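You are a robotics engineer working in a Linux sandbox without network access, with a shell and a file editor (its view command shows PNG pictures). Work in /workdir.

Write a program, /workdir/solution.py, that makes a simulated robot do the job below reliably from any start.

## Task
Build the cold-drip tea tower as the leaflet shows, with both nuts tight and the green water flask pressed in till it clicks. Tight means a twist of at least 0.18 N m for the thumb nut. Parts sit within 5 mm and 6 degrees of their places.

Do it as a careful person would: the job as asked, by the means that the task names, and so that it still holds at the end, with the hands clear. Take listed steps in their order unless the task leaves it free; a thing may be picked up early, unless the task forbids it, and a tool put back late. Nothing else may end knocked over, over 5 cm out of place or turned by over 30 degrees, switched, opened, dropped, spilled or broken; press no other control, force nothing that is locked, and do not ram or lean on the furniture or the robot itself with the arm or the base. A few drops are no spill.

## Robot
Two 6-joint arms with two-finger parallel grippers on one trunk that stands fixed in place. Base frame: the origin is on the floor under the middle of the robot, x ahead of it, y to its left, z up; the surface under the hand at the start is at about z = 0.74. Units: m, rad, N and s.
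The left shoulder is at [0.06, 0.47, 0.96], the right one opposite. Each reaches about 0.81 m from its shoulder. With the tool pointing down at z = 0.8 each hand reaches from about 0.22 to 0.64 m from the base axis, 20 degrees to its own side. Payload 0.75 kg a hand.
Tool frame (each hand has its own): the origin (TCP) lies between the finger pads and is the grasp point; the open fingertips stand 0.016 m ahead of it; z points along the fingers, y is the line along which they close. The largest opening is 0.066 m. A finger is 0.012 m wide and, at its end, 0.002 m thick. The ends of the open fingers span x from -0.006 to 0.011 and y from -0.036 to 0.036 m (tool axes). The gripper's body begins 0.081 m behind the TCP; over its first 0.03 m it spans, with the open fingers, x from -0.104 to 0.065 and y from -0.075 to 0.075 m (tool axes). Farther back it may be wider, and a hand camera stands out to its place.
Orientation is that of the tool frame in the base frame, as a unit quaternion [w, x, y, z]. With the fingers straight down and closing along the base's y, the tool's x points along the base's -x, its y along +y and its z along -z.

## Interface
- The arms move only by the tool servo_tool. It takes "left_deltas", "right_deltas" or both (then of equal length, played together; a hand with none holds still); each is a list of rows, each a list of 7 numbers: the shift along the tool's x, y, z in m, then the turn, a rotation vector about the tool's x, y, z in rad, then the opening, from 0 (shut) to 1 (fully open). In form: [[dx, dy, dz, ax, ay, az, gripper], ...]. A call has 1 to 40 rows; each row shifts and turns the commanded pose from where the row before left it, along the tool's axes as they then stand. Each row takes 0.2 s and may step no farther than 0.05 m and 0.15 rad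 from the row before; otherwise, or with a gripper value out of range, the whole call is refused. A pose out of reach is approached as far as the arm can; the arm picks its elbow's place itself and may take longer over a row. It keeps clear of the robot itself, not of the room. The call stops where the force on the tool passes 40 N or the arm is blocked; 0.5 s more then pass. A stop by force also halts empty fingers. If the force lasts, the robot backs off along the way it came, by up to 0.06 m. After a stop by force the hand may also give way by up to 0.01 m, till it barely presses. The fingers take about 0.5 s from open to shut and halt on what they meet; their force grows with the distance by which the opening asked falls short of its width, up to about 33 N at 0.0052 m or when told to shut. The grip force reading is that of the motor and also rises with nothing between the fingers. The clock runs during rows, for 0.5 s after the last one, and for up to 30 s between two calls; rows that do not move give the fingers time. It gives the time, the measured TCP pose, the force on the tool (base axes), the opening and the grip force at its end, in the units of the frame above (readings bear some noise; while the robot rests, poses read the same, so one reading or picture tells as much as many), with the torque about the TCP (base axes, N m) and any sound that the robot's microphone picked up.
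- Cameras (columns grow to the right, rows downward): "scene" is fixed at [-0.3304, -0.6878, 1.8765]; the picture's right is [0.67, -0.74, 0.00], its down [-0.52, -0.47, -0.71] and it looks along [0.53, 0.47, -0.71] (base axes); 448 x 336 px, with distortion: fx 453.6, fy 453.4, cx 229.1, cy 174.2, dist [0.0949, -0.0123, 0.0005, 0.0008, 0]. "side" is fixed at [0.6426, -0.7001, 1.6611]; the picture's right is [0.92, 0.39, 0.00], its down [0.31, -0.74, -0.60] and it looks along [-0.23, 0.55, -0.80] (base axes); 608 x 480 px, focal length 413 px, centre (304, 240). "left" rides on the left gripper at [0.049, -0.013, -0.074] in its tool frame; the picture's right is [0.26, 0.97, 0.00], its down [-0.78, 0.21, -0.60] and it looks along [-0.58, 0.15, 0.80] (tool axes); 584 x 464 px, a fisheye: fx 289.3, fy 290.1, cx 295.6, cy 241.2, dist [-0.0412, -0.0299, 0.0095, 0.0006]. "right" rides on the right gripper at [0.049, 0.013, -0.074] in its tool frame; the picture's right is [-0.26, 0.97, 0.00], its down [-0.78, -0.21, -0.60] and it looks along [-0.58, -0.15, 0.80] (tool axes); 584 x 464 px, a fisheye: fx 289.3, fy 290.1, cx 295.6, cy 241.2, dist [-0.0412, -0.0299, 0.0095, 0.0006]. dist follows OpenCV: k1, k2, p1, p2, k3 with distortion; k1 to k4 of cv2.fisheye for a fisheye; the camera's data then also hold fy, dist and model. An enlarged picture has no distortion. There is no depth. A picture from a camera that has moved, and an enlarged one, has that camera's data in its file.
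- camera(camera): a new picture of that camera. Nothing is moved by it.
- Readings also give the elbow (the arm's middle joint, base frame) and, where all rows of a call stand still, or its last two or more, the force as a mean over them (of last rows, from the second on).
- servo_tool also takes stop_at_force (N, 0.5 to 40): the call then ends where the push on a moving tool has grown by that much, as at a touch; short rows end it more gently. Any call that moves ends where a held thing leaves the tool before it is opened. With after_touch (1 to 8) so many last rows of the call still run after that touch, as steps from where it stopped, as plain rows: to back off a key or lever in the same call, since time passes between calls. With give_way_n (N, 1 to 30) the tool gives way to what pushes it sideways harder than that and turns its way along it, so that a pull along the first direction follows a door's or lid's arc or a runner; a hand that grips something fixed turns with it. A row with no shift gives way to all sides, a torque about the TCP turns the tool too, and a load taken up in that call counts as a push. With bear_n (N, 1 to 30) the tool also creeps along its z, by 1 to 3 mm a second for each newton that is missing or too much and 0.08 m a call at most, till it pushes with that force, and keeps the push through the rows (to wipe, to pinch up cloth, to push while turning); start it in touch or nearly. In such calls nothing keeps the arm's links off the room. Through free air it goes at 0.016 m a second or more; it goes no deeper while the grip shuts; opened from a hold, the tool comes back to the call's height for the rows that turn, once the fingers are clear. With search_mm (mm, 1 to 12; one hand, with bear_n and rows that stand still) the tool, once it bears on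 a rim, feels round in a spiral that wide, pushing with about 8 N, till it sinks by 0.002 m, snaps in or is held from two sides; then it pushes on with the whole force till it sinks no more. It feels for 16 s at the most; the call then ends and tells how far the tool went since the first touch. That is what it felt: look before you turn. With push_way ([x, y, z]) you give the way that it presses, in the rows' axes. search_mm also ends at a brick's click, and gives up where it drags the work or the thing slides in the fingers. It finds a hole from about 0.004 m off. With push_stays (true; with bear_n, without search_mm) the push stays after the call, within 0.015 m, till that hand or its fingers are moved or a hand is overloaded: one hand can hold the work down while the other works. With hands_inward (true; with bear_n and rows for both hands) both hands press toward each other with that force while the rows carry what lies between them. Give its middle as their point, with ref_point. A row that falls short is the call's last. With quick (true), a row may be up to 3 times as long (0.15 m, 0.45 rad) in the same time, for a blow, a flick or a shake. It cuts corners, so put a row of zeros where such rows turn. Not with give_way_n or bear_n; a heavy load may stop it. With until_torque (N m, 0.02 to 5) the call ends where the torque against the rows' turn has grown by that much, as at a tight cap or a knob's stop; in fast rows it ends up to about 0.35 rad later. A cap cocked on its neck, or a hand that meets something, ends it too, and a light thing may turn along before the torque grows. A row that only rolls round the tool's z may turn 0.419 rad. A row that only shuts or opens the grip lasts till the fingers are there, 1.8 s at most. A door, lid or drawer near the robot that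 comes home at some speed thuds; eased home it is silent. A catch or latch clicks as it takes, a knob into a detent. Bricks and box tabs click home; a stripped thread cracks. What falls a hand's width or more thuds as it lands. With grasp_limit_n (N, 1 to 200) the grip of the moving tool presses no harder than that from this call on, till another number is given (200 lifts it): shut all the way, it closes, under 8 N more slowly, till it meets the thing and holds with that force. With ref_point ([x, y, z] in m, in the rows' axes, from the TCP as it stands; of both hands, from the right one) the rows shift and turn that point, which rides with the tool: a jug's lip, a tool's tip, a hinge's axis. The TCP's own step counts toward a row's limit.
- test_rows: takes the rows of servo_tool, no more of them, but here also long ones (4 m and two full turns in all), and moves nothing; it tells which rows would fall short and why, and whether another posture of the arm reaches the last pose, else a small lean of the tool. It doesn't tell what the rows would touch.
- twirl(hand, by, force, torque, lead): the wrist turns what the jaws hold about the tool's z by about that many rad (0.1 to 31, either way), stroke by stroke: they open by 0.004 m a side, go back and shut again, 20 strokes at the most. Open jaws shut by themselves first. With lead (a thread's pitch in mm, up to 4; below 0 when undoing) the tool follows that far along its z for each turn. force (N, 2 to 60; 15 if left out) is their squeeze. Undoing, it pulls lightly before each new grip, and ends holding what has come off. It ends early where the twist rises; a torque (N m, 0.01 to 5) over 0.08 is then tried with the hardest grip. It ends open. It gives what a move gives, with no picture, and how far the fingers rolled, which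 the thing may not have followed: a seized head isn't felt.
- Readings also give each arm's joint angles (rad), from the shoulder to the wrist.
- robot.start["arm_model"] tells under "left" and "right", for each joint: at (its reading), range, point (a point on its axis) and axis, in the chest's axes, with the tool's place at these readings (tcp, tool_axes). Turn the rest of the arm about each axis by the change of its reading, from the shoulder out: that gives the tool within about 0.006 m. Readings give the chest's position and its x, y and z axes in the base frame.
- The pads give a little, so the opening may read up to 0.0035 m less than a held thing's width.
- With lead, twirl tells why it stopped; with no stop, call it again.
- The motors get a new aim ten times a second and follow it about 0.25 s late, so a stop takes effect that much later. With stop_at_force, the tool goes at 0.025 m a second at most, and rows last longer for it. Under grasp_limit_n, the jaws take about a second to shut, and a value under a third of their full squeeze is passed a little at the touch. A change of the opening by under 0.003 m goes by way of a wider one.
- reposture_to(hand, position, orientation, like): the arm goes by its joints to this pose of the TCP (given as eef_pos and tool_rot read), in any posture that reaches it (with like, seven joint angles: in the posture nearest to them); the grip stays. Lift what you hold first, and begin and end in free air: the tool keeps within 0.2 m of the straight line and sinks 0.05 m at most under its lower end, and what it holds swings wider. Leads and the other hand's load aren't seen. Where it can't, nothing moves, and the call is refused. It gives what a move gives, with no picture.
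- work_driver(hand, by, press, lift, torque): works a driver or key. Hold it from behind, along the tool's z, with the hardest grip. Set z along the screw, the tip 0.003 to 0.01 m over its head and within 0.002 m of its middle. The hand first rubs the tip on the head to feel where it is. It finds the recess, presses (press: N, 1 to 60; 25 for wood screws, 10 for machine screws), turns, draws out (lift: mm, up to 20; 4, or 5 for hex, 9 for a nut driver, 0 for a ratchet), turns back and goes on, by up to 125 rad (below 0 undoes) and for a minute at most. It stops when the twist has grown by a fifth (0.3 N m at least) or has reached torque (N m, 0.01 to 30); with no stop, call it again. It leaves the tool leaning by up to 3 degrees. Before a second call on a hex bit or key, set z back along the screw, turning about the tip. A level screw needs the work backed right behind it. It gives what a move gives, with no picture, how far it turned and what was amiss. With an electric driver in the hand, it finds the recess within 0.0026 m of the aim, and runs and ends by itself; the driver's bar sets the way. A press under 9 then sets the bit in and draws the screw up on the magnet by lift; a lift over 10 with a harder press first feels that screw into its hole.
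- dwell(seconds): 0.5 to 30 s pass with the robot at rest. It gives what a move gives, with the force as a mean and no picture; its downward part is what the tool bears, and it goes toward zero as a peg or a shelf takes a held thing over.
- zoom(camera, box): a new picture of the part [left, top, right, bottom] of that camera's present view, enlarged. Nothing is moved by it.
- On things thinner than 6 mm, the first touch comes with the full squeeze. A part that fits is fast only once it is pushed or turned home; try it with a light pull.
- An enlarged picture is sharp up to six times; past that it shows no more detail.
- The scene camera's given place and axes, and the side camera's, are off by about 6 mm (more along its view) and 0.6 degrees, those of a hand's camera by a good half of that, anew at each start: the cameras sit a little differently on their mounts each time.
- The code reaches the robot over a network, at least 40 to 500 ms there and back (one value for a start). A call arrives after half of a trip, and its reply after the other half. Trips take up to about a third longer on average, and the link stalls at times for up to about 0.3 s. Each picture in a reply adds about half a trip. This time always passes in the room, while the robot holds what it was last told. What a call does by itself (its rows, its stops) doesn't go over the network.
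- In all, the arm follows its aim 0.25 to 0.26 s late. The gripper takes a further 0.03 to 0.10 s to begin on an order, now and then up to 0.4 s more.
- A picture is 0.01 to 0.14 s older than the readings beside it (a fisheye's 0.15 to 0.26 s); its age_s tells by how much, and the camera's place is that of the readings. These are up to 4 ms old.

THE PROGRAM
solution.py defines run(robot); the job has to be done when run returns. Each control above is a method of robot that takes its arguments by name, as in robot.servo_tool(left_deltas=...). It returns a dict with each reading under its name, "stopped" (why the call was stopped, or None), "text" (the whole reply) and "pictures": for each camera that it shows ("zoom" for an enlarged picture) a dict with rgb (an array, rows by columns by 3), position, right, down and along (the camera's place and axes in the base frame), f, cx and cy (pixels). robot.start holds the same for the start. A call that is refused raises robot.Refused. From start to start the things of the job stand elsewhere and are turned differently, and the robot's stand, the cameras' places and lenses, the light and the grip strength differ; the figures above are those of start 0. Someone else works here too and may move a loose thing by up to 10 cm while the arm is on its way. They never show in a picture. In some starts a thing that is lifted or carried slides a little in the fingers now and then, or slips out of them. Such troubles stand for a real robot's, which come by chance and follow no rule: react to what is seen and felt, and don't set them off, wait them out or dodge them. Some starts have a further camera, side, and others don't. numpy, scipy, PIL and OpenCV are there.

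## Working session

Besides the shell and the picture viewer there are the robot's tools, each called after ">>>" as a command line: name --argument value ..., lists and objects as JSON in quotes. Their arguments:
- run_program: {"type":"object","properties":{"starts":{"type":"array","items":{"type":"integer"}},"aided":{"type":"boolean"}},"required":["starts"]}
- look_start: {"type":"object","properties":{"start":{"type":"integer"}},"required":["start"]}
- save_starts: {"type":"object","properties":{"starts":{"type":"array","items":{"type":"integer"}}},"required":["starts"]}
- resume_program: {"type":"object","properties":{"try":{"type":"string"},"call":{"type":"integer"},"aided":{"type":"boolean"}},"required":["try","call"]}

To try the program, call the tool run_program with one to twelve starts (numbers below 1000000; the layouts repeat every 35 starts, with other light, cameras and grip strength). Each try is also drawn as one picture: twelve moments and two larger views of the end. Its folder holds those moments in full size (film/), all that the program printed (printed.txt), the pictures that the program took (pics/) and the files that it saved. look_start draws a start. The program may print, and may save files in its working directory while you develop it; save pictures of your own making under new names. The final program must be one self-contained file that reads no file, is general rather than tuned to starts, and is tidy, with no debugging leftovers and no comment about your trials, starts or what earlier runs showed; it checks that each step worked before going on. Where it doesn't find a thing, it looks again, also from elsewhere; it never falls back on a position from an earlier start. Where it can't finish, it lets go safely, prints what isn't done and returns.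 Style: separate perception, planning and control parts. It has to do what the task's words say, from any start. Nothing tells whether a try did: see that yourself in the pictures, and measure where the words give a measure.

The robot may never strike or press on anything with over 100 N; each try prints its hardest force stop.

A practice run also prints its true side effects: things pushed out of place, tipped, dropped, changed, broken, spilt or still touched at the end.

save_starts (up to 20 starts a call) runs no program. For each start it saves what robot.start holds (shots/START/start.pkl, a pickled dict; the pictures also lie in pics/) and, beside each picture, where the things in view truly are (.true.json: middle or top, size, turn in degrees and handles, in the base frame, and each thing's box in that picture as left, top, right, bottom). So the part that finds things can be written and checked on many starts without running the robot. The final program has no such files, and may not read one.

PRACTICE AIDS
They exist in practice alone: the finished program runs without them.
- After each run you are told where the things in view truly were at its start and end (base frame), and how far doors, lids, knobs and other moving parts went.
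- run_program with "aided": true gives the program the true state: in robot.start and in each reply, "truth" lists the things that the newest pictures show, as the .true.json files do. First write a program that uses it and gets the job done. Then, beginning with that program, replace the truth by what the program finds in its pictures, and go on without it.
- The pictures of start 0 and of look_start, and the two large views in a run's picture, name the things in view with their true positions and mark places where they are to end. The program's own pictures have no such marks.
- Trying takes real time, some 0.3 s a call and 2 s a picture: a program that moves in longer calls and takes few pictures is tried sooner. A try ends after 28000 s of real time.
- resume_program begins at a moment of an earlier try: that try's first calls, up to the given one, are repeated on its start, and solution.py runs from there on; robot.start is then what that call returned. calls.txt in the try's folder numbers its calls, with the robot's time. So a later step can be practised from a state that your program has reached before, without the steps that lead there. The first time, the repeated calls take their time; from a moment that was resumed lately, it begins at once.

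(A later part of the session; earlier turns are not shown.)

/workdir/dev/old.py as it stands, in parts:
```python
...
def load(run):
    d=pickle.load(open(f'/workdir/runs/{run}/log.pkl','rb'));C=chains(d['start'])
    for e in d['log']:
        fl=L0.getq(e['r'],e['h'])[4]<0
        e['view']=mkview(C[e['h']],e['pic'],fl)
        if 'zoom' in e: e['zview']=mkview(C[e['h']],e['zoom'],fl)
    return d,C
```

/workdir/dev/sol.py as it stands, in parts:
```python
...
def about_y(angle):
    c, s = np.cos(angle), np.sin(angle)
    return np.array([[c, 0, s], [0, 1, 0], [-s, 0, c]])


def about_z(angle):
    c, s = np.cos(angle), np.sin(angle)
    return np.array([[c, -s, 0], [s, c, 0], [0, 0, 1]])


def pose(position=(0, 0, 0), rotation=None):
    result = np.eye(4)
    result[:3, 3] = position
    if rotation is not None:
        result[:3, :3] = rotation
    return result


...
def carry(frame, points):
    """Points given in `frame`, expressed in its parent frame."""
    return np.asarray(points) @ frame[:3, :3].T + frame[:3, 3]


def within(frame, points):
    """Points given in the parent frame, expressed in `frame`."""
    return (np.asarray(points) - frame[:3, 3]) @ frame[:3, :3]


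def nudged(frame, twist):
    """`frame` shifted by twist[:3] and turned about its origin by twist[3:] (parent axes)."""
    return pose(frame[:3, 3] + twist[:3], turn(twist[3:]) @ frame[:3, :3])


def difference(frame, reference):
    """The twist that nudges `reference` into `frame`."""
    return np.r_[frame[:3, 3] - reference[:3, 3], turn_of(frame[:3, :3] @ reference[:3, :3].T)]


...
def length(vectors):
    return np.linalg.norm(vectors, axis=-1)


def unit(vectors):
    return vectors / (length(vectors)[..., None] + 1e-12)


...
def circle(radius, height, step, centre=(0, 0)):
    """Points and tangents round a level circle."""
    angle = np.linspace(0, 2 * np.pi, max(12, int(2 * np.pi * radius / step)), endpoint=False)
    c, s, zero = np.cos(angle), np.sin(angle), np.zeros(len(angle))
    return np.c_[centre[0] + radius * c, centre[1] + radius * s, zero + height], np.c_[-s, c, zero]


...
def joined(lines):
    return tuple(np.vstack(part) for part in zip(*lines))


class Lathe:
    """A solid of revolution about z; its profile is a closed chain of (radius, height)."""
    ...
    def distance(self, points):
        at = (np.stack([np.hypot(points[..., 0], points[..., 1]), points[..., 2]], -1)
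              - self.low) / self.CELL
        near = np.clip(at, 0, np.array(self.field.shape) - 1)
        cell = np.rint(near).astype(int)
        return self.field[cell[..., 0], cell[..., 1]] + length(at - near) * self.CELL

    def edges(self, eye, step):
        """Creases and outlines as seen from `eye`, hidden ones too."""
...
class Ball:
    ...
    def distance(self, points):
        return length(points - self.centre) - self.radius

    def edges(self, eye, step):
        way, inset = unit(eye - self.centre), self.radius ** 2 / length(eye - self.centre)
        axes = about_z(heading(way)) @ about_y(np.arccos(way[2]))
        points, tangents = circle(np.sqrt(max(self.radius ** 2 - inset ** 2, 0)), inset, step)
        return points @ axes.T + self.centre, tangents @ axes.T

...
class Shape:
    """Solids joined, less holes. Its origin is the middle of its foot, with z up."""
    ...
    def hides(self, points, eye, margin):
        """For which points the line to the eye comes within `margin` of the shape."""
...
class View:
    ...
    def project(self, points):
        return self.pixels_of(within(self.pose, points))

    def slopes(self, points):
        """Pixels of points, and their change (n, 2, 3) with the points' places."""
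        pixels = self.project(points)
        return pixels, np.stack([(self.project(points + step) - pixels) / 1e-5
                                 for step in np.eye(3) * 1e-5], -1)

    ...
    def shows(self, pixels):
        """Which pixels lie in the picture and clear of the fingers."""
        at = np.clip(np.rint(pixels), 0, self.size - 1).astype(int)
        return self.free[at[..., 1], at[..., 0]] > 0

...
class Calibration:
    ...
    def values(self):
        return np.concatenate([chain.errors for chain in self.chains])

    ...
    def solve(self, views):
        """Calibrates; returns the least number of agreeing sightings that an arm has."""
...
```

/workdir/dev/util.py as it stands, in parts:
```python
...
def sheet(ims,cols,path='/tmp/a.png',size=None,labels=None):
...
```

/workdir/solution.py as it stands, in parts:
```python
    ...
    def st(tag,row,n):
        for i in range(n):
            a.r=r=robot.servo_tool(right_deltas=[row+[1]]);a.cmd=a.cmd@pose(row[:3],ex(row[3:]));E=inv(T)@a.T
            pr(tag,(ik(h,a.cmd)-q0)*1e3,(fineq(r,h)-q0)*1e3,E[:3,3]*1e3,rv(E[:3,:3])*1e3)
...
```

```bash
cd /workdir && cat src/20_parts.py src/30_camera.py dev/build.sh dev/lib0.py dev/util.py dev/old.py dev/lay.py
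```

```text
def finger_hulls(gap):
    out=[]
    for s in (1,-1):
        c=np.array([[x,s*(gap/2+y),z] for z,xs,ys in ((.016,(-.006,.006),(0,.003)),(-.06,(-.02,.04),(.008,.03)),(-.08,(-.02,.03),(.008,.03))) for x in xs for y in ys])
        t=np.linspace(0,1,8)[:,None,None,None];out.append((c[:,None]*t+c[None]*(1-t)).reshape(-1,3))
    return out
# ======================================================================================
# Perception: pictures
# ======================================================================================

class View:
    """A picture of a hand's camera, with the arm's readings when it was taken."""

    def __init__(self, picture, chain, q, gap):
        self.rgb = picture["rgb"]
        self.focal = np.array([picture["f"], picture.get("fy", picture["f"])])
        self.centre = np.array([picture["cx"], picture["cy"]]) - 0.5
        self.fisheye = picture["dist"] if picture.get("model") == "fisheye" else None
        self.chain, self.q, self.gap = chain, q, gap
        self.size = np.array(self.rgb.shape[1::-1])
        self.update()

    def update(self):
        """Follows a change of the arm's calibration."""
        self.pose = self.chain.camera(self.q)
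        self.tool = self.chain.tool(self.q)
        self.free = self._free_pixels()

    def _bent(self, angle):
        k, square = self.fisheye, angle * angle
        return angle * (1 + square * (k[0] + square * (k[1] + square * (k[2] + square * k[3]))))

    def pixels_of(self, local):
        """Pixels of points in the camera's frame."""
        if self.fisheye is None:
            flat = local[..., :2] / np.maximum(local[..., 2:], 1e-3)
        else:
            radius = length(local[..., :2])[..., None] + 1e-12
            angle = np.minimum(np.arctan2(radius, local[..., 2:]), 1.5)
            flat = local[..., :2] * self._bent(angle) / radius
        return flat * self.focal + self.centre

    def project(self, points):
        return self.pixels_of(within(self.pose, points))

    def slopes(self, points):
        """Pixels of points, and their change (n, 2, 3) with the points' places."""
        pixels = self.project(points)
        return pixels, np.stack([(self.project(points + step) - pixels) / 1e-5
                                 for step in np.eye(3) * 1e-5], -1)

    def bearings(self, pixels):
        """Unit rays through pixels, in the camera's frame."""
        flat = (pixels - self.centre) / self.focal
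        if self.fisheye is None:
            return unit(np.c_[flat, np.ones(len(flat))])
        table = np.linspace(0, 1.5, 600)
        angle = np.interp(length(flat), self._bent(table), table)
        return np.c_[unit(flat) * np.sin(angle)[:, None], np.cos(angle)]

    def shows(self, pixels):
        """Which pixels lie in the picture and clear of the fingers."""
        at = np.clip(np.rint(pixels), 0, self.size - 1).astype(int)
        return self.free[at[..., 1], at[..., 0]] > 0

    def _free_pixels(self):
        free = np.zeros(self.rgb.shape[:2], np.uint8)
        if self.fisheye is None:
            free[:] = 255
        else:
            cv2.circle(free, tuple(int(c) for c in self.centre), int(0.96 * self.focal[0]), 255, -1)
        for hull in finger_hulls(self.gap):
            local = within(self.chain.eye(), hull)
            local = local[local[:, 2] > 0.15 * length(local)]
            if len(local) > 2:
                cv2.fillConvexPoly(free, cv2.convexHull(self.pixels_of(local).astype(np.int32)), 0)
        free[[0, -1]] = free[:, [0, -1]] = 0
        return cv2.erode(free, np.ones((9, 9), np.uint8))


# ======================================================================================
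# Perception: self-calibration of the arms
# ======================================================================================

class Calibration:
    """Finds both arms' errors from what their cameras see of the still room."""

    def __init__(self, chains):
        self.chains = list(chains)
        self.width = len(Chain.ERROR_SPREAD)
        self.mean = np.zeros(self.width * len(self.chains))
        self.information = np.diag(np.tile(Chain.ERROR_SPREAD ** -2, len(self.chains)))

    def values(self):
        return np.concatenate([chain.errors for chain in self.chains])

    def shift(self, step, views):
        for chain, part in zip(self.chains, step.reshape(-1, self.width)):
            chain.errors = chain.errors + part
        for view in views:
            view.update()

    def jacobian(self, view):
        """Twist of the view's camera for a change of each error of both arms."""
        result = np.zeros((6, len(self.mean)))
        first = self.chains.index(view.chain) * self.width
        result[:, first:first + self.width] = view.chain.camera_jacobian(view.q)
        return result

    def solve(self, views):
        """Calibrates; returns the least number of agreeing sightings that an arm has."""
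        found = [self._features(view) for view in views]
        owner = np.concatenate([np.full(len(at), i) for i, (at, _) in enumerate(found)])
        rays = np.vstack([view.bearings(at) for view, (at, _) in zip(views, found)])
        pairs = self._matches([descriptors for _, descriptors in found])
        pairs = self._fit_pairs(views, owner, rays, pairs)
        seen = owner[self._fit_tracks(views, owner, rays, pairs)]
        return min(sum(views[i].chain is chain for i in seen) for chain in self.chains)

    @staticmethod
    def _features(view):
        grey = (np.sqrt(cv2.cvtColor(view.rgb, cv2.COLOR_RGB2GRAY) / 255) * 255).astype(np.uint8)
        sift = cv2.SIFT_create(1200, 3, 0.012, 10, 1.3, enable_precise_upscale=True)
        keys, descriptors = sift.detectAndCompute(grey, cv2.erode(view.free, np.ones((25, 25))))
        if len(keys) < 2:
            return np.zeros((2, 2)), np.zeros((2, 128), np.float32)
        descriptors = np.sqrt(descriptors / (descriptors.sum(1, keepdims=True) + 1e-6))
        return np.array([key.pt for key in keys]), descriptors

    @staticmethod
    def _matches(descriptors):
        first = np.cumsum([0] + [len(d) for d in descriptors])
        pairs = []
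        for i, j in itertools.combinations(range(len(descriptors)), 2):
            alike = descriptors[i] @ descriptors[j].T
            rows, best = np.arange(len(alike)), alike.argmax(1)
            top = alike[rows, best]
            mutual = alike.max(0)[best] == top
            alike[rows, best] = 0
            good = mutual & (1 - top < 0.6 * (1 - alike.max(1)))
            if good.sum() >= 15:
                pairs.append(np.c_[first[i] + rows[good], first[j] + best[good]])
        return np.vstack(pairs) if pairs else np.zeros((0, 2), int)

    def _state(self, views):
        poses = np.array([view.pose for view in views])
        return poses[:, :3, 3], poses[:, :3, :3], np.array([self.jacobian(v) for v in views])

    def _fit_pairs(self, views, owner, rays, pairs):
        """Makes the two rays of each match meet; returns the matches for which they do."""
        i, j = owner[pairs.T]
        for tolerance in np.geomspace(0.1, 0.002, 22):
            places, axes, slopes = self._state(views)
            a, b = np.einsum("nij,nj->ni", axes[owner], rays)[pairs.T]
            line = places[j] - places[i]
            across_a, across_b, normal = np.cross(line, a), np.cross(line, b), np.cross(a, b)
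            norm = np.hypot(length(across_a), length(across_b)) + 1e-3
            miss = (line * normal).sum(1) / norm
            by_line = normal - (miss / norm)[:, None] * (np.cross(a, across_a) + np.cross(b, across_b))
            rows = (np.einsum("nk,nkp->np", np.c_[-by_line, np.cross(across_b, a)], slopes[i])
                    + np.einsum("nk,nkp->np", np.c_[by_line, np.cross(b, across_a)], slopes[j]))
            rows /= norm[:, None]
            weighted = rows.T / (tolerance ** 2 + miss ** 2) / 4
            pull = weighted @ miss + self.information @ (self.values() - self.mean)
            self.shift(-np.linalg.solve(weighted @ rows + self.information, pull), views)
        return pairs[np.abs(miss) < 0.004]

    def _fit_tracks(self, views, owner, rays, pairs):
        """Bundle adjustment; returns the features that agree with the result."""
        graph = sparse.coo_matrix((np.ones(len(pairs)), pairs.T), (len(rays),) * 2)
        label = connected_components(graph, directed=False)[1]
        used = np.flatnonzero(np.bincount(label)[label] >= 3)
        if len(used) < 30:
            return used
        track = np.unique(label[used], return_inverse=True)[1]
        gather = sparse.csr_matrix((np.ones(len(used)), (track, np.arange(len(used)))))
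        owner, rays = owner[used], rays[used]

        def by_track(terms):
            return (gather @ terms.reshape(len(used), -1)).reshape(-1, *terms.shape[1:])

        places, axes, _ = self._state(views)
        ray = np.einsum("nij,nj->ni", axes[owner], rays)
        across = np.eye(3) * 1.000001 - ray[:, :, None] * ray[:, None]
        points = np.linalg.solve(by_track(across), by_track(across @ places[owner, :, None]))[..., 0]
        for tolerance in np.r_[np.geomspace(0.006, 0.0015, 8), [0.0015] * 4]:
            places, axes, slopes = self._state(views)
            sight = points[track] - places[owner]
            way = unit(sight)
            miss = way - np.einsum("nij,nj->ni", axes[owner], rays)
            weight = (length(sight) > 0.08) / (0.003 * (1 + (length(miss) / tolerance) ** 2 / 2))
            by_point = (np.eye(3) - way[:, :, None] * way[:, None]) / length(sight)[:, None, None]
            by_camera = np.concatenate([-by_point, np.cross(np.eye(3), way[:, None])], 2)
            by_error = weight[:, None, None] * by_camera @ slopes[owner]
            by_point, weighted = weight[:, None, None] * by_point, weight[:, None] * miss
            spread = np.linalg.inv(by_track(by_point @ by_point) + np.eye(3))
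            coupling = by_track(by_point @ by_error)
            point_pull = by_track(by_point @ weighted[..., None])
            flat, reduced = by_error.reshape(-1, len(self.mean)), spread @ coupling
            information = (self.information + flat.T @ flat
                           - np.einsum("nip,niq->pq", coupling, reduced))
            pull = (self.information @ (self.values() - self.mean) + flat.T @ weighted.ravel()
                    - np.einsum("nip,ni->p", reduced, point_pull[..., 0]))
            step = -np.linalg.solve(information, pull)
            points -= (spread @ point_pull)[..., 0] + reduced @ step
            self.shift(step, views)
        self.mean, self.information = self.values(), information
        agree = length(miss) < 0.004
        self.landmarks = points[by_track(agree * 1.0) >= 4]
        return used[agree]


cd /workdir; cat src/[1-8]*.py > dev/sol.py
import numpy as np, pickle, cv2, time
from scipy.spatial.transform import Rotation as Rot
np.set_printoptions(precision=4,suppress=True,linewidth=170)
SIDE={'left':1,'right':-1}
def rx(a): c,s=np.cos(a),np.sin(a); return np.array([[1,0,0],[0,c,-s],[0,s,c]])
def ry(a): c,s=np.cos(a),np.sin(a); return np.array([[c,0,s],[0,1,0],[-s,0,c]])
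def rz(a): c,s=np.cos(a),np.sin(a); return np.array([[c,-s,0],[s,c,0],[0,0,1]])
def pose(p=(0,0,0),R=None):
    T=np.eye(4);T[:3,3]=p
    if R is not None:T[:3,:3]=R
    return T
def inv(T): return pose(-T[:3,:3].T@T[:3,3],T[:3,:3].T)
def rv(R): return Rot.from_matrix(R).as_rotvec()
def ex(v): return cv2.Rodrigues(np.array(v,float))[0]
def shoulder(h): return np.array([.06,.47*SIDE[h],.96])
def frames(h,q):
    R0=rz(q[0]);R1=R0@ry(q[1]);s=shoulder(h);e=s+R1@[.05955,0,.3];R2=R1@ry(q[2]);w=e+R2@[0,0,.3]
    R3=R2@rz(q[3]);R4=R3@ry(q[4]);R5=R4@rz(q[5]);t=w+R5@[0,0,.1998]
    return np.array([s,s,e,w,w,w]),np.array([R0[:,2],R1[:,1],R2[:,1],R3[:,2],R4[:,1],R5[:,2]]),pose(t,R5)
def fk(h,q): return frames(h,q)[2]
def jac(h,q):
    P,A,T=frames(h,q);return np.vstack([np.cross(A,T[:3,3]-P).T,A.T])
L1=np.hypot(.05955,.3);A1=np.arctan2(.05955,.3)
def ik(h,T,flip=False):
    w=T[:3,3]-.1998*T[:3,2]-shoulder(h);q0=np.arctan2(w[1],w[0]);r=np.hypot(w[0],w[1]);d=np.linalg.norm(w)
    if d>=L1+.3: return None
    q1=np.arctan2(r,w[2])-np.arccos((L1**2+d*d-.09)/(2*L1*d))-A1
    q2=np.pi-np.arccos((L1**2+.09-d*d)/(2*L1*.3))+A1
    M=(rz(q0)@ry(q1+q2)).T@T[:3,:3];s=-1 if flip else 1
    return np.array([q0,q1,q2,np.arctan2(s*M[1,2],s*M[0,2]),s*np.arccos(np.clip(M[2,2],-1,1)),np.arctan2(s*M[2,1],-s*M[2,0])])
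def tool_R(az,tilt,roll=0): return rz(az)@ry(np.pi-tilt)@rz(roll)
def getq(r,h):
    q=np.array(r[h+'_joint angles'])[[0,1,3,4,5,6]]
    return q*np.array([-1,1,1,-1,1,-1]) if h=='left' else q
def getT(r,h):
    w,x,y,z=r[h+'_tool_rot'];return pose(r[h+'_eef_pos'],Rot.from_quat([x,y,z,w]).as_matrix())
class Arm:
    def __init__(s,robot,h):
        s.robot=robot;s.h=h;s.r=robot.start;s.cmd=getT(s.r,h);s.g=1
    @property
    def q(s): return getq(s.r,s.h)
    @property
    def T(s): return getT(s.r,s.h)
    def rows(s,Ts,step=.04,ang=.13):
        rows=[];C=s.cmd
        for T in Ts:
            d=T[:3,3]-C[:3,3];w=rv(C[:3,:3].T@T[:3,:3]);n=max(1,int(np.ceil(max(np.linalg.norm(d)/step,np.linalg.norm(w)/ang))))
            for i in range(n):
                rows.append([*map(float,(C[:3,:3]@ex(w*i/n)).T@d/n),*map(float,w/n),s.g])
            C=T
        return rows
    def move(s,Ts,step=.04,hold=0,**kw):
        if isinstance(Ts,np.ndarray): Ts=[Ts]
        rows=s.rows(Ts,step)+[[0,0,0,0,0,0,s.g]]*hold
        for i in range(0,len(rows),40):
            s.r=s.robot.servo_tool(**{s.h+'_deltas':rows[i:i+40]},**kw)
            if s.r['stopped']: print('STOP',s.r['stopped']);break
        s.cmd=Ts[-1]
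        E=inv(s.cmd)@s.T
        if np.linalg.norm(E[:3,3])>.05 or np.linalg.norm(rv(E[:3,:3]))>.15:
            print('DESYNC',s.cmd[:3,3],E[:3,3],rv(E[:3,:3]),[l for l in s.r['text'].split('\n') if not l.startswith(('left_','right_','chest'))]);s.cmd=s.T
        return s.r
def camT(p): return pose(p['position'],Rot.from_matrix(np.array([p['right'],p['down'],p['along']]).T).as_matrix())
def proj_cam(p,X):
    X=np.atleast_2d(X);fy=p.get('fy',p['f'])
    if p.get('model')=='fisheye':
        r=np.hypot(X[:,0],X[:,1])+1e-12;t=np.arctan2(r,X[:,2]);k=p['dist'];t2=t*t
        d=t*(1+t2*(k[0]+t2*(k[1]+t2*(k[2]+t2*k[3]))))/r;x=X[:,0]*d;y=X[:,1]*d
    else:
        x=X[:,0]/X[:,2];y=X[:,1]/X[:,2]
        if p.get('model')=='radial':
            k1,k2,p1,p2,k3=p['dist'];r2=x*x+y*y;d=1+r2*(k1+r2*(k2+r2*k3))
            x,y=x*d+2*p1*x*y+p2*(r2+2*x*x),y*d+p1*(r2+2*y*y)+2*p2*x*y
    return np.c_[p['f']*x+p['cx'],fy*y+p['cy']]
def proj(p,X,T=None):
    T=camT(p) if T is None else T
    return proj_cam(p,(np.atleast_2d(X)-T[:3,3])@T[:3,:3])
def unproj(p,uv):
    uv=np.atleast_2d(uv);x=(uv[:,0]-p['cx'])/p['f'];y=(uv[:,1]-p['cy'])/p.get('fy',p['f'])
    if p.get('model')=='fisheye':
        r=np.hypot(x,y)+1e-12;k=p['dist'];tt=np.linspace(0,1.5,600);t2=tt*tt
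        t=np.interp(r,tt*(1+t2*(k[0]+t2*(k[1]+t2*(k[2]+t2*k[3])))),tt)
        return np.c_[x/r*np.sin(t),y/r*np.sin(t),np.cos(t)]
    V=np.c_[x,y,np.ones(len(x))]
    if p.get('model')=='radial':
        for _ in range(8):
            e=proj_cam(p,V)-uv;V[:,0]-=e[:,0]/p['f'];V[:,1]-=e[:,1]/p['f']
    return V/np.linalg.norm(V,axis=1)[:,None]

def zoom_at(robot,cam,u,v,w,shape=(464,584)):
    w=min(w,shape[0]/2-1);u=float(np.clip(u,w,shape[1]-w));v=float(np.clip(v,w,shape[0]-w))
    z=robot.zoom(camera=cam,box=[max(0,u-w),max(0,v-w),min(shape[1],u+w),min(shape[0],v+w)])['pictures']['zoom'];z['box']=[u-w,v-w,u+w,v+w]
    return z
def fineq(r,h):
    q0=getq(r,h);T=getT(r,h);F=fk(h,q0);e=np.r_[T[:3,3]-F[:3,3],rv(T[:3,:3]@F[:3,:3].T)]
    W=np.array([1/1e-4]*3+[1/1e-3]*3);A=np.vstack([jac(h,q0)*W[:,None],np.eye(6)/6e-4])
    return q0+np.linalg.lstsq(A,np.r_[e*W,np.zeros(6)])[0]
def quat(T):
    x,y,z,w=Rot.from_matrix(T[:3,:3]).as_quat();return [float(w),float(x),float(y),float(z)]
import numpy as np, cv2
def sheet(ims,cols,path='/tmp/a.png',size=None,labels=None):
    if size: ims=[cv2.resize(i,(size,int(size*i.shape[0]/i.shape[1])),interpolation=cv2.INTER_AREA) for i in ims]
    h=max(i.shape[0] for i in ims);w=max(i.shape[1] for i in ims);rows=-(-len(ims)//cols)
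    W=np.zeros((rows*h,cols*w,3),np.uint8)
    for k,i in enumerate(ims):
        y,x=k//cols*h,k%cols*w
        W[y:y+i.shape[0],x:x+i.shape[1]]=i if i.ndim==3 else i[...,None]
        if labels: cv2.putText(W,str(labels[k]),(x+3,y+14),0,.45,(255,255,0),1)
    cv2.imwrite(path,W[...,::-1])
"loads the early data sets into the real classes"
import pickle,sol as S,numpy as np,lib0 as L0
from sol import *
np.set_printoptions(precision=2,suppress=True,linewidth=170)
def chains(start):
    out={}
    for h in SIDES:
        M=inverse(L0.getT(start,h))@L0.camT(start['pictures'][h]);M[:3,3]=[.0485,-.0129*SIDES[h],-.074]
        out[h]=Chain(h,L0.shoulder(h),M)
        out[h].off=start['pictures'][h]['position']-(L0.getT(start,h)@M)[:3,3]
    return out
def mkview(ch,pic,flip=False,gap=.066):
    return View(pic,ch,ch.motor_joints(pose(-ch.off)@L0.camT(pic)@inverse(ch.mount),flip),gap)
def load(run):
    d=pickle.load(open(f'/workdir/runs/{run}/log.pkl','rb'));C=chains(d['start'])
    for e in d['log']:
        fl=L0.getq(e['r'],e['h'])[4]<0
        e['view']=mkview(C[e['h']],e['pic'],fl)
        if 'zoom' in e: e['zview']=mkview(C[e['h']],e['zoom'],fl)
    return d,C
import glob,json,pickle,numpy as np,cv2
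def truth(i):
    seen={}
    for f in glob.glob(f'/workdir/shots/{i}/pics/*.true.json'):
        for t in json.load(open(f))['things']: seen[(t['name'],tuple(t['centre']))]=t
    return list(seen.values())
if __name__=='__main__':
  S=300
  W=np.full((4*260,5*400,3),255,np.uint8)
  for i in range(20):
    T=truth(i)
    ox,oy=(i%5)*400+200,(i//5)*260+265
    P=lambda x,y:(int(ox-y*S),int(oy-x*S))
    print(i,[(t['name'][:6],t['centre'][:2],t['yaw']) for t in T if t['name'] in('tiny dish','marble plinth','tower post','square-holed shelf','round-holed shelf')])
    sub=W
    for s in(1,-1):
        cv2.circle(W,P(.06,.47*s),3,(0,0,0),-1)
        pts=[P(.06+.6*np.cos(a),s*(.47-.6*np.sin(a))) for a in np.linspace(-.3,1.3,30)]
        cv2.polylines(W,[np.array(pts)],False,(200,200,200))
    for t in T:
        x,y,_=t['centre']
        if 'post' in t['name'] or 'shelf' in t['name'] or 'plinth' in t['name']:
            a=np.radians(t['yaw']+(90 if 'post' in t['name'] else 0));L,w=(.277,.022) if 'post' in t['name'] else t['size'][:2]
            pts=[P(x+u*L/2*np.cos(a)-v*w/2*np.sin(a),y+u*L/2*np.sin(a)+v*w/2*np.cos(a)) for u,v in((1,1),(1,-1),(-1,-1),(-1,1))]
            cv2.polylines(W,[np.array(pts)],True,(0,60,120))
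        else: cv2.circle(W,P(x,y),int(t['size'][0]/2*S),(0,0,0))
        if 'dish' in t['name']:
            cv2.rectangle(W,P(x+.17-.055,y+.075-.095),P(x+.17+.055,y+.075+.095),(0,150,0))
        cv2.putText(W,t['name'].split()[-1][:3] if 'shelf' not in t['name'] else t['name'][:2],P(x-.01,y+.03),0,.35,(0,0,255))
    cv2.putText(W,str(i),P(.1,0),0,.6,(0,0,0))
  cv2.imwrite('/tmp/a.png',W)
```

```bash
cd /workdir && cat dev/load5.py solution.py; ls runs/005_start18 runs/006_start17; cat > /tmp/t.py <<'E'
import sys;sys.path.insert(0,'/workdir/dev')
import pickle,numpy as np,cv2
from util import *
d,C,cal,T=pickle.load(open('/workdir/dev/set18.pkl','rb'))
print(d.keys(),len(d['log']),d['log'][0].keys())
for i,e in enumerate(d['log']): print(i,e['h'],e.get('id'),e.get('name'),'zview' in e and np.round(e['zview'].focal[0]),np.round(e['view'].pose[:3,3],2))
for t in T: print(t)
E
python /tmp/t.py
```

```text
from old import *
import glob,json,lay
def pic(f):
    p={k:(np.array(v) if isinstance(v,list) else v) for k,v in json.load(open(f[:-3]+'json')).items()};p['rgb']=cv2.imread(f)[...,::-1].copy();return p
def load5():
    start=pickle.load(open('/workdir/shots/18/start.pkl','rb'));C=chains(start);log=[]
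    fs=sorted(glob.glob('/workdir/runs/005_start18/pics/*.png'))
    for a,b in zip(fs,fs[1:]):
        if 'zoom' in b:
            h=a.split('_')[-1][:-4];log.append(dict(h=h,view=mkview(C[h],pic(a)),zview=mkview(C[h],pic(b)),id=b[-12:-9]))
    return dict(log=log[:-2]),C
if __name__=='__main__':
  for s,(d,C) in ((18,load5()),(17,load('006_start17')),(12,load('006_start12'))):
    cal=Calibration(C.values());print(cal.solve([e['view'] for e in d['log']]),cal.values()*1e3)
    for e in d['log']: e['zview'].update()
    pickle.dump((d,C,cal,lay.truth(s)),open(f'/workdir/dev/set{s}.pkl','wb'))
import sys; sys.path.insert(0,'/workdir/dev')
from lib0 import *
def run(robot):
    np.set_printoptions(precision=1)
    f=open('out.txt','w')
    def pr(*a): print(*a,file=f,flush=True)
    h='right';a=Arm(robot,h);rng=np.random.default_rng(0)
    T=pose([.48,-.1,.95],tool_R(.6,.7));q0=ik(h,T);pr(q0.round(3).tolist())
    log=[]
    for T1 in (pose([0,0,-.06])@T,T,pose([0,0,.06])@T,T):
      a.r=robot.reposture_to(hand=h,position=T1[:3,3].tolist(),orientation=quat(T1));a.cmd=T1
      pr('rep',(fineq(a.r,h)-ik(h,T1))*1e3)
    def st(tag,row,n):
        for i in range(n):
            a.r=r=robot.servo_tool(right_deltas=[row+[1]]);a.cmd=a.cmd@pose(row[:3],ex(row[3:]));E=inv(T)@a.T
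            pr(tag,(ik(h,a.cmd)-q0)*1e3,(fineq(r,h)-q0)*1e3,E[:3,3]*1e3,rv(E[:3,:3])*1e3)
    st('rz',[0,0,0,0,0,.003],12);st('rx',[0,0,0,.003,0,0],12);st('y',[0,.0004,0,0,0,0],12);st('-y',[0,-.0004,0,0,0,0],14)
    up=(T[:3,:3].T@[0,0,.004]).tolist()
    st('up',up+[0,0,0],12);st('dn',[-x for x in up]+[0,0,0],12)
runs/005_start18:
calls.txt
film
film.png
pics
printed.txt
solution.py

runs/006_start17:
calls.txt
film
film.png
log.pkl
pics
printed.txt
solution.py
dict_keys(['log']) 42 dict_keys(['h', 'view', 'zview', 'id'])
0 left 006 None 1006.0 [0.22 0.26 0.87]
1 left 009 None 922.0 [0.3  0.2  0.95]
2 left 013 None 924.0 [0.35 0.14 0.97]
3 left 016 None 1006.0 [0.31 0.24 0.87]
4 left 020 None 923.0 [0.4  0.18 0.94]
5 left 023 None 1011.0 [0.41 0.22 0.87]
6 left 027 None 1003.0 [0.17 0.32 0.87]
7 left 030 None 917.0 [0.24 0.25 0.95]
8 left 034 None 925.0 [0.3  0.19 0.98]
9 left 037 None 1001.0 [0.26 0.29 0.87]
10 left 041 None 918.0 [0.35 0.24 0.95]
11 left 044 None 925.0 [0.41 0.19 0.98]
12 left 048 None 1003.0 [0.36 0.27 0.87]
13 left 051 None 920.0 [0.45 0.22 0.95]
14 left 055 None 779.0 [0.28 0.33 0.9 ]
15 left 058 None 708.0 [0.38 0.29 0.98]
16 left 062 None 716.0 [0.45 0.25 1.  ]
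17 left 065 None 1152.0 [0.18 0.36 0.87]
18 left 069 None 1060.0 [0.27 0.32 0.95]
19 left 072 None 1062.0 [0.34 0.27 0.98]
20 left 076 None 875.0 [0.39 0.32 0.9 ]
21 left 079 None 800.0 [0.49 0.3  0.98]
22 left 083 None 1089.0 [0.24 0.4  0.89]
23 left 086 None 1001.0 [0.34 0.39 0.97]
24 left 090 None 1008.0 [0.42 0.38 0.99]
25 left 093 None 1770.0 [0.15 0.2  0.9 ]
26 left 097 None 1654.0 [0.21 0.12 0.98]
27 left 100 None 1663.0 [0.24 0.04 1.05]
28 right 105 None 484.0 [ 0.28 -0.26  0.91]
29 right 108 None 447.0 [ 0.4  -0.18  1.02]
30 right 112 None 485.0 [ 0.21 -0.33  0.9 ]
31 right 115 None 447.0 [ 0.33 -0.26  1.01]
32 right 119 None 448.0 [ 0.43 -0.21  1.05]
33 right 122 None 1838.0 [ 0.42 -0.13  0.88]
34 right 126 None 1150.0 [ 0.12 -0.34  0.9 ]
35 right 129 None 1075.0 [ 0.19 -0.25  0.98]
36 right 132 None 1061.0 [ 0.25 -0.19  1.05]
37 right 136 None 1009.0 [ 0.19 -0.36  1.01]
38 right 139 None 1032.0 [ 0.27 -0.32  1.03]
39 right 143 None 1014.0 [ 0.31 -0.38  0.92]
40 right 146 None 957.0 [ 0.41 -0.37  1.  ]
41 right 149 None 977.0 [ 0.5  -0.35  1.03]
{'name': 'tower post', 'centre': [0.498, 0.146, 0.751], 'size': [0.022, 0.022, 0.277], 'yaw': -96.0, 'tilt': 90, 'foot_top_z': [0.74, 0.762], 'box': [231, 108, 285, 262]}
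{'name': 'tower post', 'centre': [0.445, 0.2, 0.751], 'size': [0.022, 0.022, 0.277], 'yaw': -90.0, 'tilt': 90, 'foot_top_z': [0.74, 0.762], 'box': [273, 78, 330, 245]}
{'name': 'square-holed shelf', 'centre': [0.536, -0.145, 0.746], 'size': [0.18, 0.056, 0.012], 'yaw': -4.0, 'tilt': 0, 'foot_top_z': [0.74, 0.752], 'box': [73, 138, 110, 182]}
{'name': 'round-holed shelf', 'centre': [0.465, -0.239, 0.746], 'size': [0.18, 0.056, 0.012], 'yaw': 7.0, 'tilt': 0, 'foot_top_z': [0.74, 0.752], 'box': [23, 89, 91, 196]}
{'name': 'glass carafe', 'centre': [0.485, 0.272, 0.782], 'size': [0.061, 0.061, 0.085], 'yaw': -30.0, 'tilt': 0, 'foot_top_z': [0.74, 0.825], 'box': [313, 183, 360, 247]}
{'name': 'china funnel', 'centre': [0.373, 0.288, 0.75], 'size': [0.054, 0.054, 0.02], 'yaw': 89.0, 'tilt': 0, 'foot_top_z': [0.74, 0.76], 'box': [347, 120, 389, 162]}
{'name': 'leaf chamber', 'centre': [0.595, 0.289, 0.777], 'size': [0.054, 0.054, 0.075], 'yaw': -37.0, 'tilt': 0, 'foot_top_z': [0.74, 0.815], 'box': [309, 245, 345, 294]}
{'name': 'tall sieve', 'centre': [0.448, 0.4, 0.769], 'size': [0.054, 0.054, 0.058], 'yaw': 102.0, 'tilt': 0, 'foot_top_z': [0.74, 0.798], 'box': [398, 185, 439, 227]}
{'name': 'rolled tea ball', 'centre': [0.593, -0.03, 0.754], 'size': [0.027, 0.027, 0.027], 'yaw': 91.0, 'tilt': 0, 'foot_top_z': [0.74, 0.767]}
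{'name': 'drip spreader', 'centre': [0.272, -0.195, 0.748], 'size': [0.052, 0.052, 0.017], 'yaw': -139.0, 'tilt': 0, 'foot_top_z': [0.74, 0.757], 'box': [43, 22, 95, 82]}
{'name': 'brass dripper', 'centre': [0.294, -0.342, 0.76], 'size': [0.044, 0.056, 0.04], 'yaw': 163.0, 'tilt': 0, 'foot_top_z': [0.74, 0.78]}
{'name': 'walnut lid', 'centre': [0.514, -0.385, 0.753], 'size': [0.06, 0.06, 0.027], 'yaw': -136.0, 'tilt': 0, 'foot_top_z': [0.74, 0.767], 'box': [9, 158, 30, 194]}
{'name': 'thumb nut', 'centre': [0.277, 0.039, 0.753], 'size': [0.028, 0.027, 0.026], 'yaw': -8.0, 'tilt': 0, 'foot_top_z': [0.74, 0.766], 'box': [184, 28, 214, 53]}
{'name': 'thumb nut', 'centre': [0.334, 0.007, 0.753], 'size': [0.028, 0.027, 0.026], 'yaw': 1.0, 'tilt': 0, 'foot_top_z': [0.74, 0.766], 'box': [157, 67, 184, 92]}
{'name': 'green water flask', 'centre': [0.679, -0.33, 0.784], 'size': [0.06, 0.06, 0.088], 'yaw': 7.0, 'tilt': 0, 'foot_top_z': [0.74, 0.828]}
{'name': 'tiny dish', 'centre': [0.31, -0.075, 0.746], 'size': [0.056, 0.053, 0.012], 'yaw': -90.0, 'tilt': 0, 'foot_top_z': [0.74, 0.752], 'box': [97, 38, 147, 91]}
```

View /workdir/start0/pics/000_side.png

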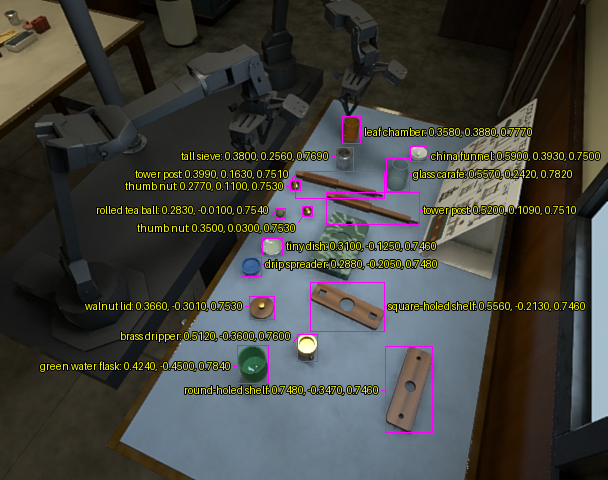

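```bash
cd /workdir && cat > /tmp/t.py <<'E'
import sys;sys.path.insert(0,'/workdir/dev')
import pickle,numpy as np,cv2
from util import *
d,C,cal,T=pickle.load(open('/workdir/dev/set18.pkl','rb'))
sheet([e['zview'].rgb for e in d['log']],7,size=270,labels=list(range(42)))
E
python /tmp/t.py
```

```text
(no output)
```

View /tmp/a.png

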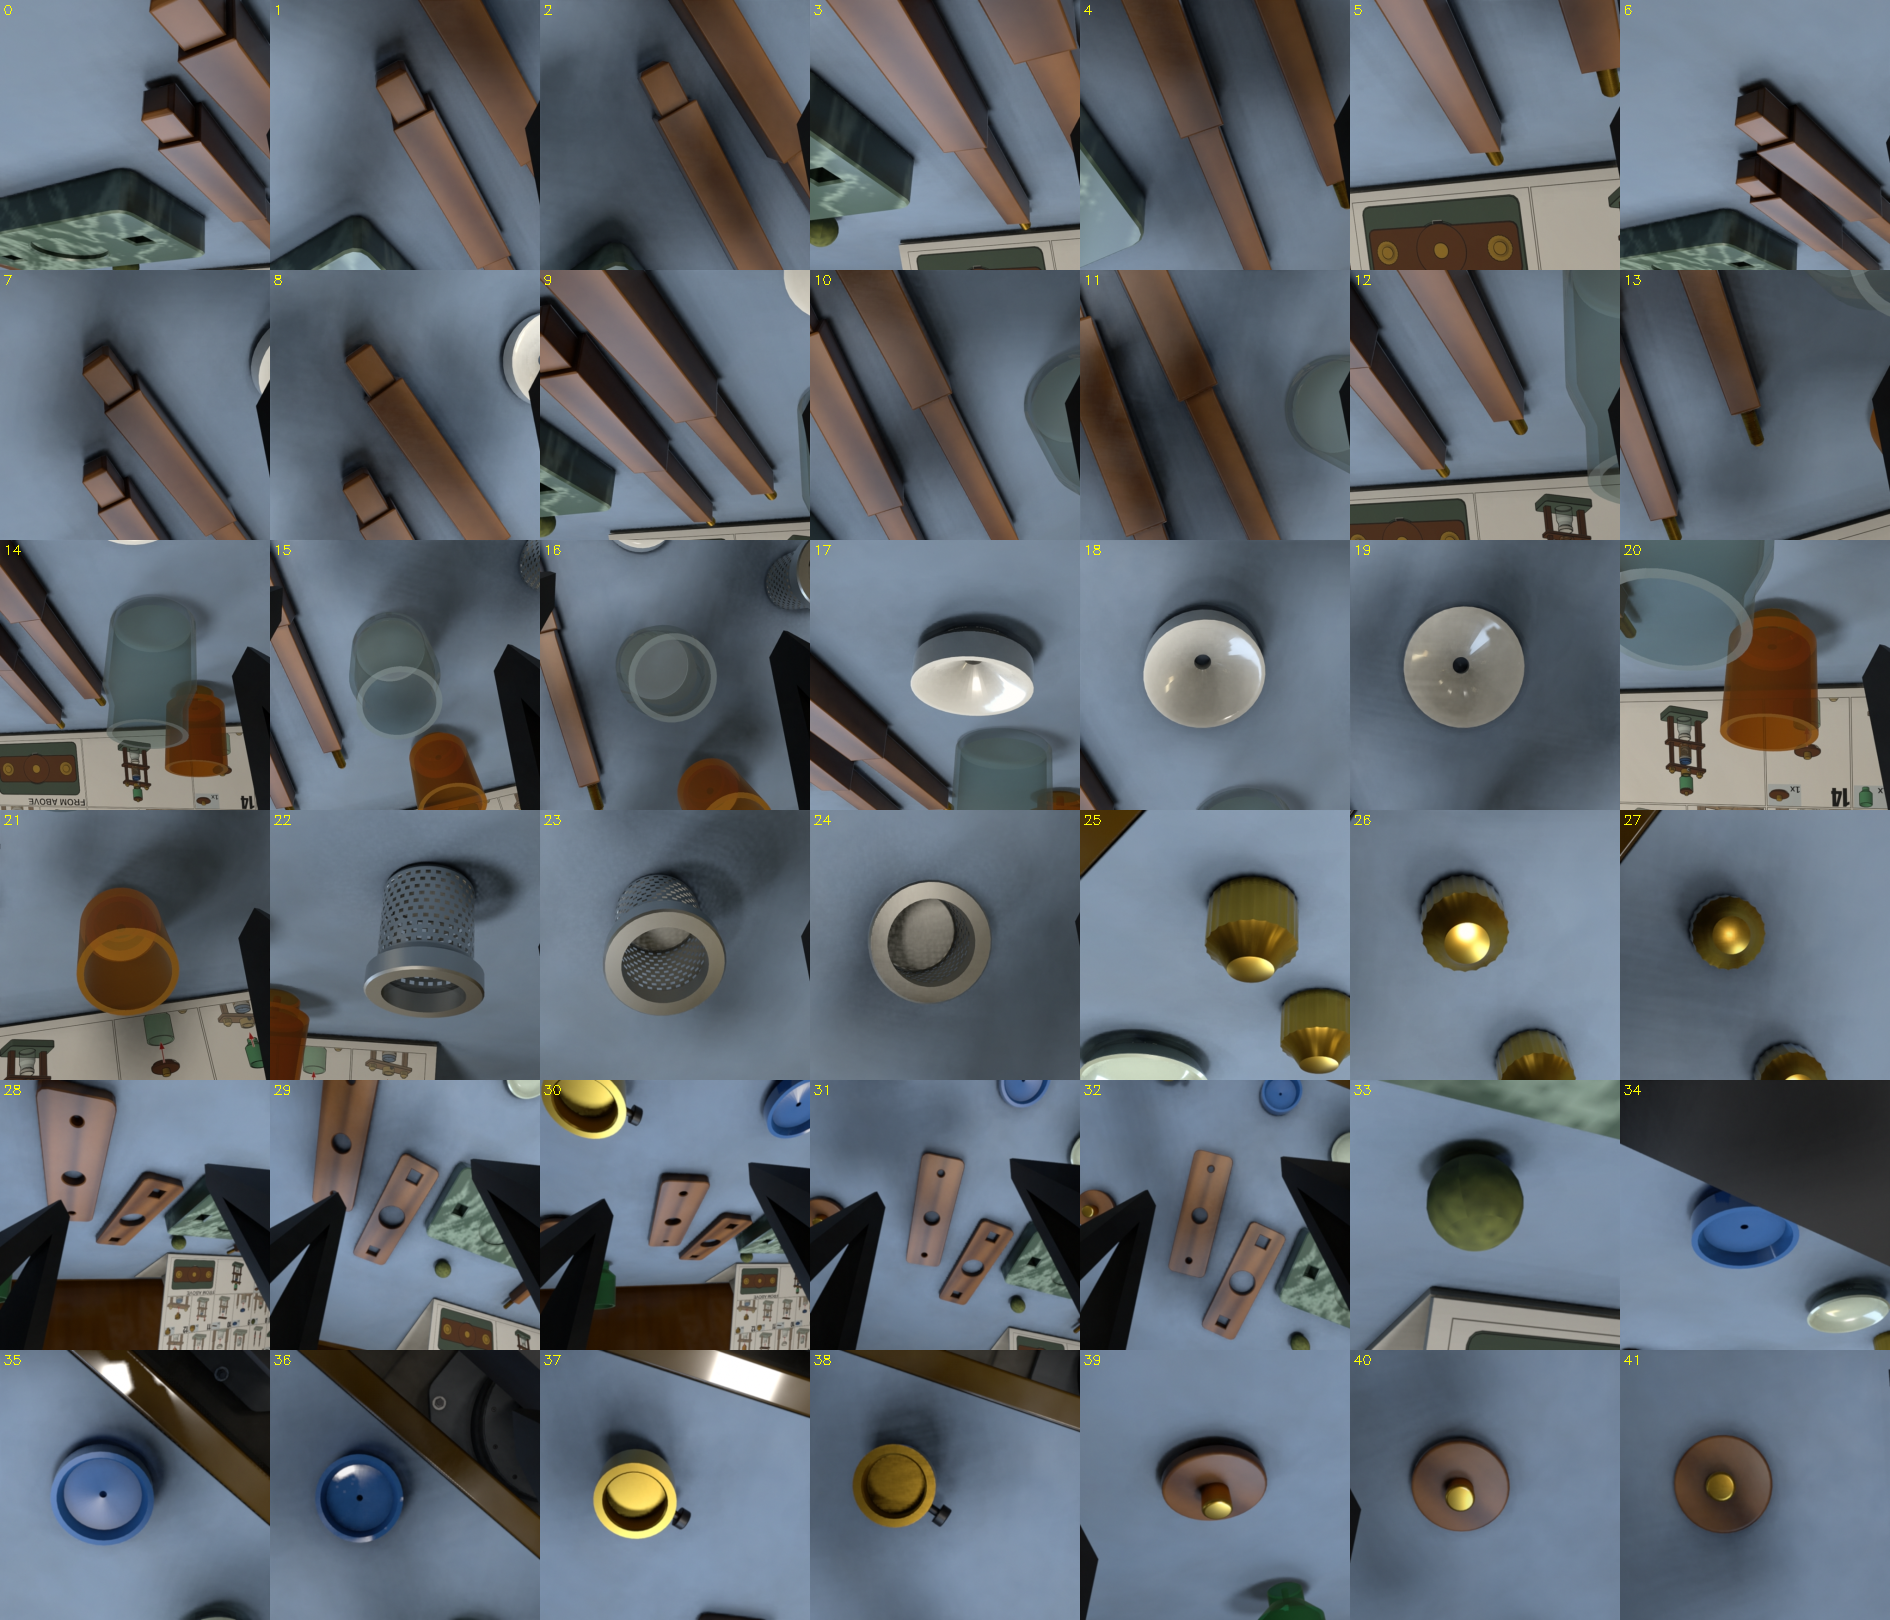

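```bash
cd /workdir && cat > dev/meas.py <<'E'
"fits dimensions of parametric shapes to the calibrated close-ups"
import sys;sys.path.insert(0,'/workdir/dev')
import pickle,numpy as np,cv2
from util import *
from sol import *
np.set_printoptions(precision=2,suppress=True,linewidth=170)
def tone(v):
    if not hasattr(v,'tone'): v.tone=cv2.GaussianBlur(np.log(v.rgb.astype(np.float32)+25),(0,0),.8)
    return v.tone
def peaks(v,px,n,reach):
    o=np.arange(-reach-2,reach+3.);t=n[:,::-1]*[1,-1];s=0
    for a in(-3,-1.5,0,1.5,3):
        m=(px[:,None]+a*t[:,None]+o[None,:,None]*n[:,None]).astype(np.float32);s=s+cv2.remap(tone(v),m,None,cv2.INTER_LINEAR,borderMode=cv2.BORDER_REPLICATE)/5
    g=length(s[:,2:]-s[:,:-2])/2;l,c,r=g[:,:-2],g[:,1:-1],g[:,2:]
    pk=(c>l)&(c>=r);return o[2:-2]+np.where(pk,.5*(l-r)/np.minimum(l-2*c+r,-1e-9),0),np.where(pk,c,0)
def raw(sh,eye,step): return joined([s.edges(eye,step) for s in sh.solids+sh.holes])
def measure(make,P,insts,free=None,sig=(3,2,1.5,1,.7,.5,.4,.3,.3,.25,.25),step=.002,crop=True,size=460,cols=4,nudge=(.0007,.002),path='/tmp/a.png',zs=.002,ts=.01):
    "insts: list of [pose, views]"
    P=dict(P);keys=[k for k in P if free is None or k in free];P0=np.array([P[k] for k in keys],float)
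    views=list({id(v):v for _,vs in insts for v in vs}.values());V0=[v.pose.copy() for v in views];T0=[T.copy() for T,_ in insts]
    n=len(keys);N=n+6*len(insts)+6*len(views)
    pri=np.r_[[3.]*n,([.02,.02,zs,ts,ts,.3]*len(insts)),([nudge[0]]*3+[nudge[1]]*3)*len(views)]**-2.
    for s in list(sig)+[None]:
        sh=make(**P);alt=[make(**{**P,k:P[k]+1e-4}) for k in keys]
        x=np.r_[[P[k] for k in keys]-P0,*[difference(i[0],T) for i,T in zip(insts,T0)],*[difference(v.pose,T) for v,T in zip(views,V0)]]
        H=np.diag(pri);b=-pri*x;ims=[];res=[]
        for i,(T,vs) in enumerate(insts):
            for v in vs:
                eye=within(T,v.pose[:3,3]);p,t=raw(sh,eye,step*1.00137)
                k=np.abs(sh.distance(p))<.0006;k[k]=~sh.hides(p[k],eye,-.0002);k&=v.shows(v.project(carry(T,p)))
                if k.sum()<3: continue
                D=[(raw(a,eye,step*1.00137)[0]) for a in alt];D=np.stack([(d-p)[k]/1e-4 if d.shape==p.shape else 0*p[k] for d in D],-1) if n else np.zeros((k.sum(),3,0))
                w=carry(T,p[k]);px,J=v.slopes(w);tt=unit(np.einsum('nij,nj->ni',J,t[k]@T[:3,:3].T));nn=tt[:,::-1]*[1,-1]
                g=np.einsum('ni,nij->nj',nn,J);sc=np.median(length(g))*1e-3
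                if s is None:
                    c=(px.min(0)+px.max(0))/2;h=np.ptp(px,axis=0).max()/2*1.1+8;z=size/(2*h)
                    im=cv2.warpAffine(((v.rgb/255.)**.7*255).astype(np.uint8),np.array([[z,0,size/2-z*c[0]],[0,z,size/2-z*c[1]]]),(size,size),flags=cv2.INTER_CUBIC)
                    for u in (px-c)*z+size/2: cv2.circle(im,tuple(np.rint(u*16).astype(int)),10,(255,0,255),-1,cv2.LINE_AA,4)
                    ims.append(im[::-1,::-1].copy());continue
                sp=max(s*sc,.8);o,st=peaks(v,px,nn,int(2.5*sp)+1)
                W=st**2/(st**2+.012**2)*np.sqrt(st)*np.exp(-.5*(o/sp)**2);j=W.argmax(1);r=np.arange(len(j));o=o[r,j];st=st[r,j]
                wt=st**2/(st**2+.012**2)/(1+(o/sp)**2)**2/sp**2
                A=np.zeros((len(o),N));A[:,:n]=np.einsum('nj,njp->np',g@T[:3,:3],D)
                A[:,n+6*i:n+6*i+6]=np.c_[g,np.cross(w-T[:3,3],g)];c=n+6*len(insts)+6*[id(u) for u in views].index(id(v))
                A[:,c:c+6]=-np.c_[g,np.cross(w-v.pose[:3,3],g)]
                H+=A.T*wt@A;b+=A.T@(wt*o);res.append(np.mean((np.abs(o)<.4*sc+.5)&(st>.008)))
        if s is None: break
        last=res;Hl=H;d=np.linalg.solve(H,b)
        for k,e in zip(keys,d): P[k]+=e
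        for i,it in enumerate(insts): it[0]=nudged(it[0],d[n+6*i:][:6])
        for i,v in enumerate(views): v.pose=nudged(v.pose,d[n+6*len(insts)+6*i:][:6])
    if sig:
        sd=np.sqrt(np.diag(np.linalg.inv(Hl)));print({k:f'{P[k]:.2f}±{e:.2f}' for k,e in zip(keys,sd)},np.round(last,2))
        print('   moved',[difference(i[0],T)*1e3 for i,T in zip(insts,T0)])
    for v,T in zip(views,V0): v.pose=T
    if path: sheet(ims,cols,path)
    return P,ims
SETS={}
def dataset(s):
    if s not in SETS: SETS[s]=pickle.load(open(f'/workdir/dev/set{s}.pkl','rb'))
    return SETS[s]
def tpose(t):
    R=about_z(np.radians(t['yaw']))
    if 'post' in t['name']:
        R=about_z(np.radians(t['yaw']+90))@about_y(np.pi/2);return pose(np.array(t['centre'])-R[:,2]*.1385,R)
    return pose([*t['centre'][:2],.74],R)
def inst(s,name,k=0,ids=None,off=(0,0,0)):
    d,C,cal,T=dataset(s);t=[t for t in T if name in t['name']][k];c=np.array(t['centre'])
    vs=[e['zview'] for i,e in enumerate(d['log']) if (i in ids if ids else length(e['zview'].project(c)-292)<170 and length(e['zview'].pose[:3,3]-c)<.33)]
    return [pose(off)@tpose(t),vs]
E
cat > /tmp/t.py <<'E'
from meas import *
ims=[]
def go(make,P,insts,**k): ims.extend(measure(make,P,insts,path=None,size=380,**k)[1])
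S=(8,6,5,4,3,2,1.5,1,.7,.5,.4,.3,.3)
go(lambda R,H,h,r,z:Shape(Lathe((r,0),(18,0),(20,h),(R,h),(R,H),(r,z))),dict(R=27,H=20,h=8,r=4,z=6),[inst(18,'funnel')],free='h r z R'.split(),sig=S,zs=.01)
go(lambda R,H,h,r,ri:Shape(Lathe((0,0),(r,0),(r,h),(R,h),(R,H),(ri,H),(ri,3),(0,3))),dict(R=27,H=58,h=47,r=22,ri=19),[inst(18,'sieve')],free='h r ri R'.split(),sig=S,zs=.01)
go(lambda R:Shape(Ball(R)),dict(R=13.5),[inst(18,'ball')],sig=S,zs=.01)
go(lambda R,H,h,r:Shape(Lathe((0,0),(R,0),(R,h),(r,H),(0,H))),dict(R=14,H=26,h=16,r=7),[inst(18,'nut')],sig=S,zs=.01)
go(lambda R,H,h,r,h0:Shape(Lathe((0,0),(25,0),(25,h0),(R,h0),(R,h),(r,h),(r,H),(0,H))),dict(R=30,H=27,h=13,r=8,h0=6),[inst(18,'lid')],free='h r h0 R'.split(),sig=S,zs=.01)
sheet(ims,5)
E
export OMP_NUM_THREADS=1 PYTHONPATH=/workdir/dev; sh dev/build.sh; time python /tmp/t.py
```

```text
Traceback (most recent call last):
  File "/tmp/t.py", line 1, in <module>
    from meas import *
  File "/workdir/dev/meas.py", line 3, in <module>
    import pickle,numpy as np,cv2
ModuleNotFoundError: No module named 'cv2'

real	0m0.210s
user	0m0.158s
sys	0m0.021s
```

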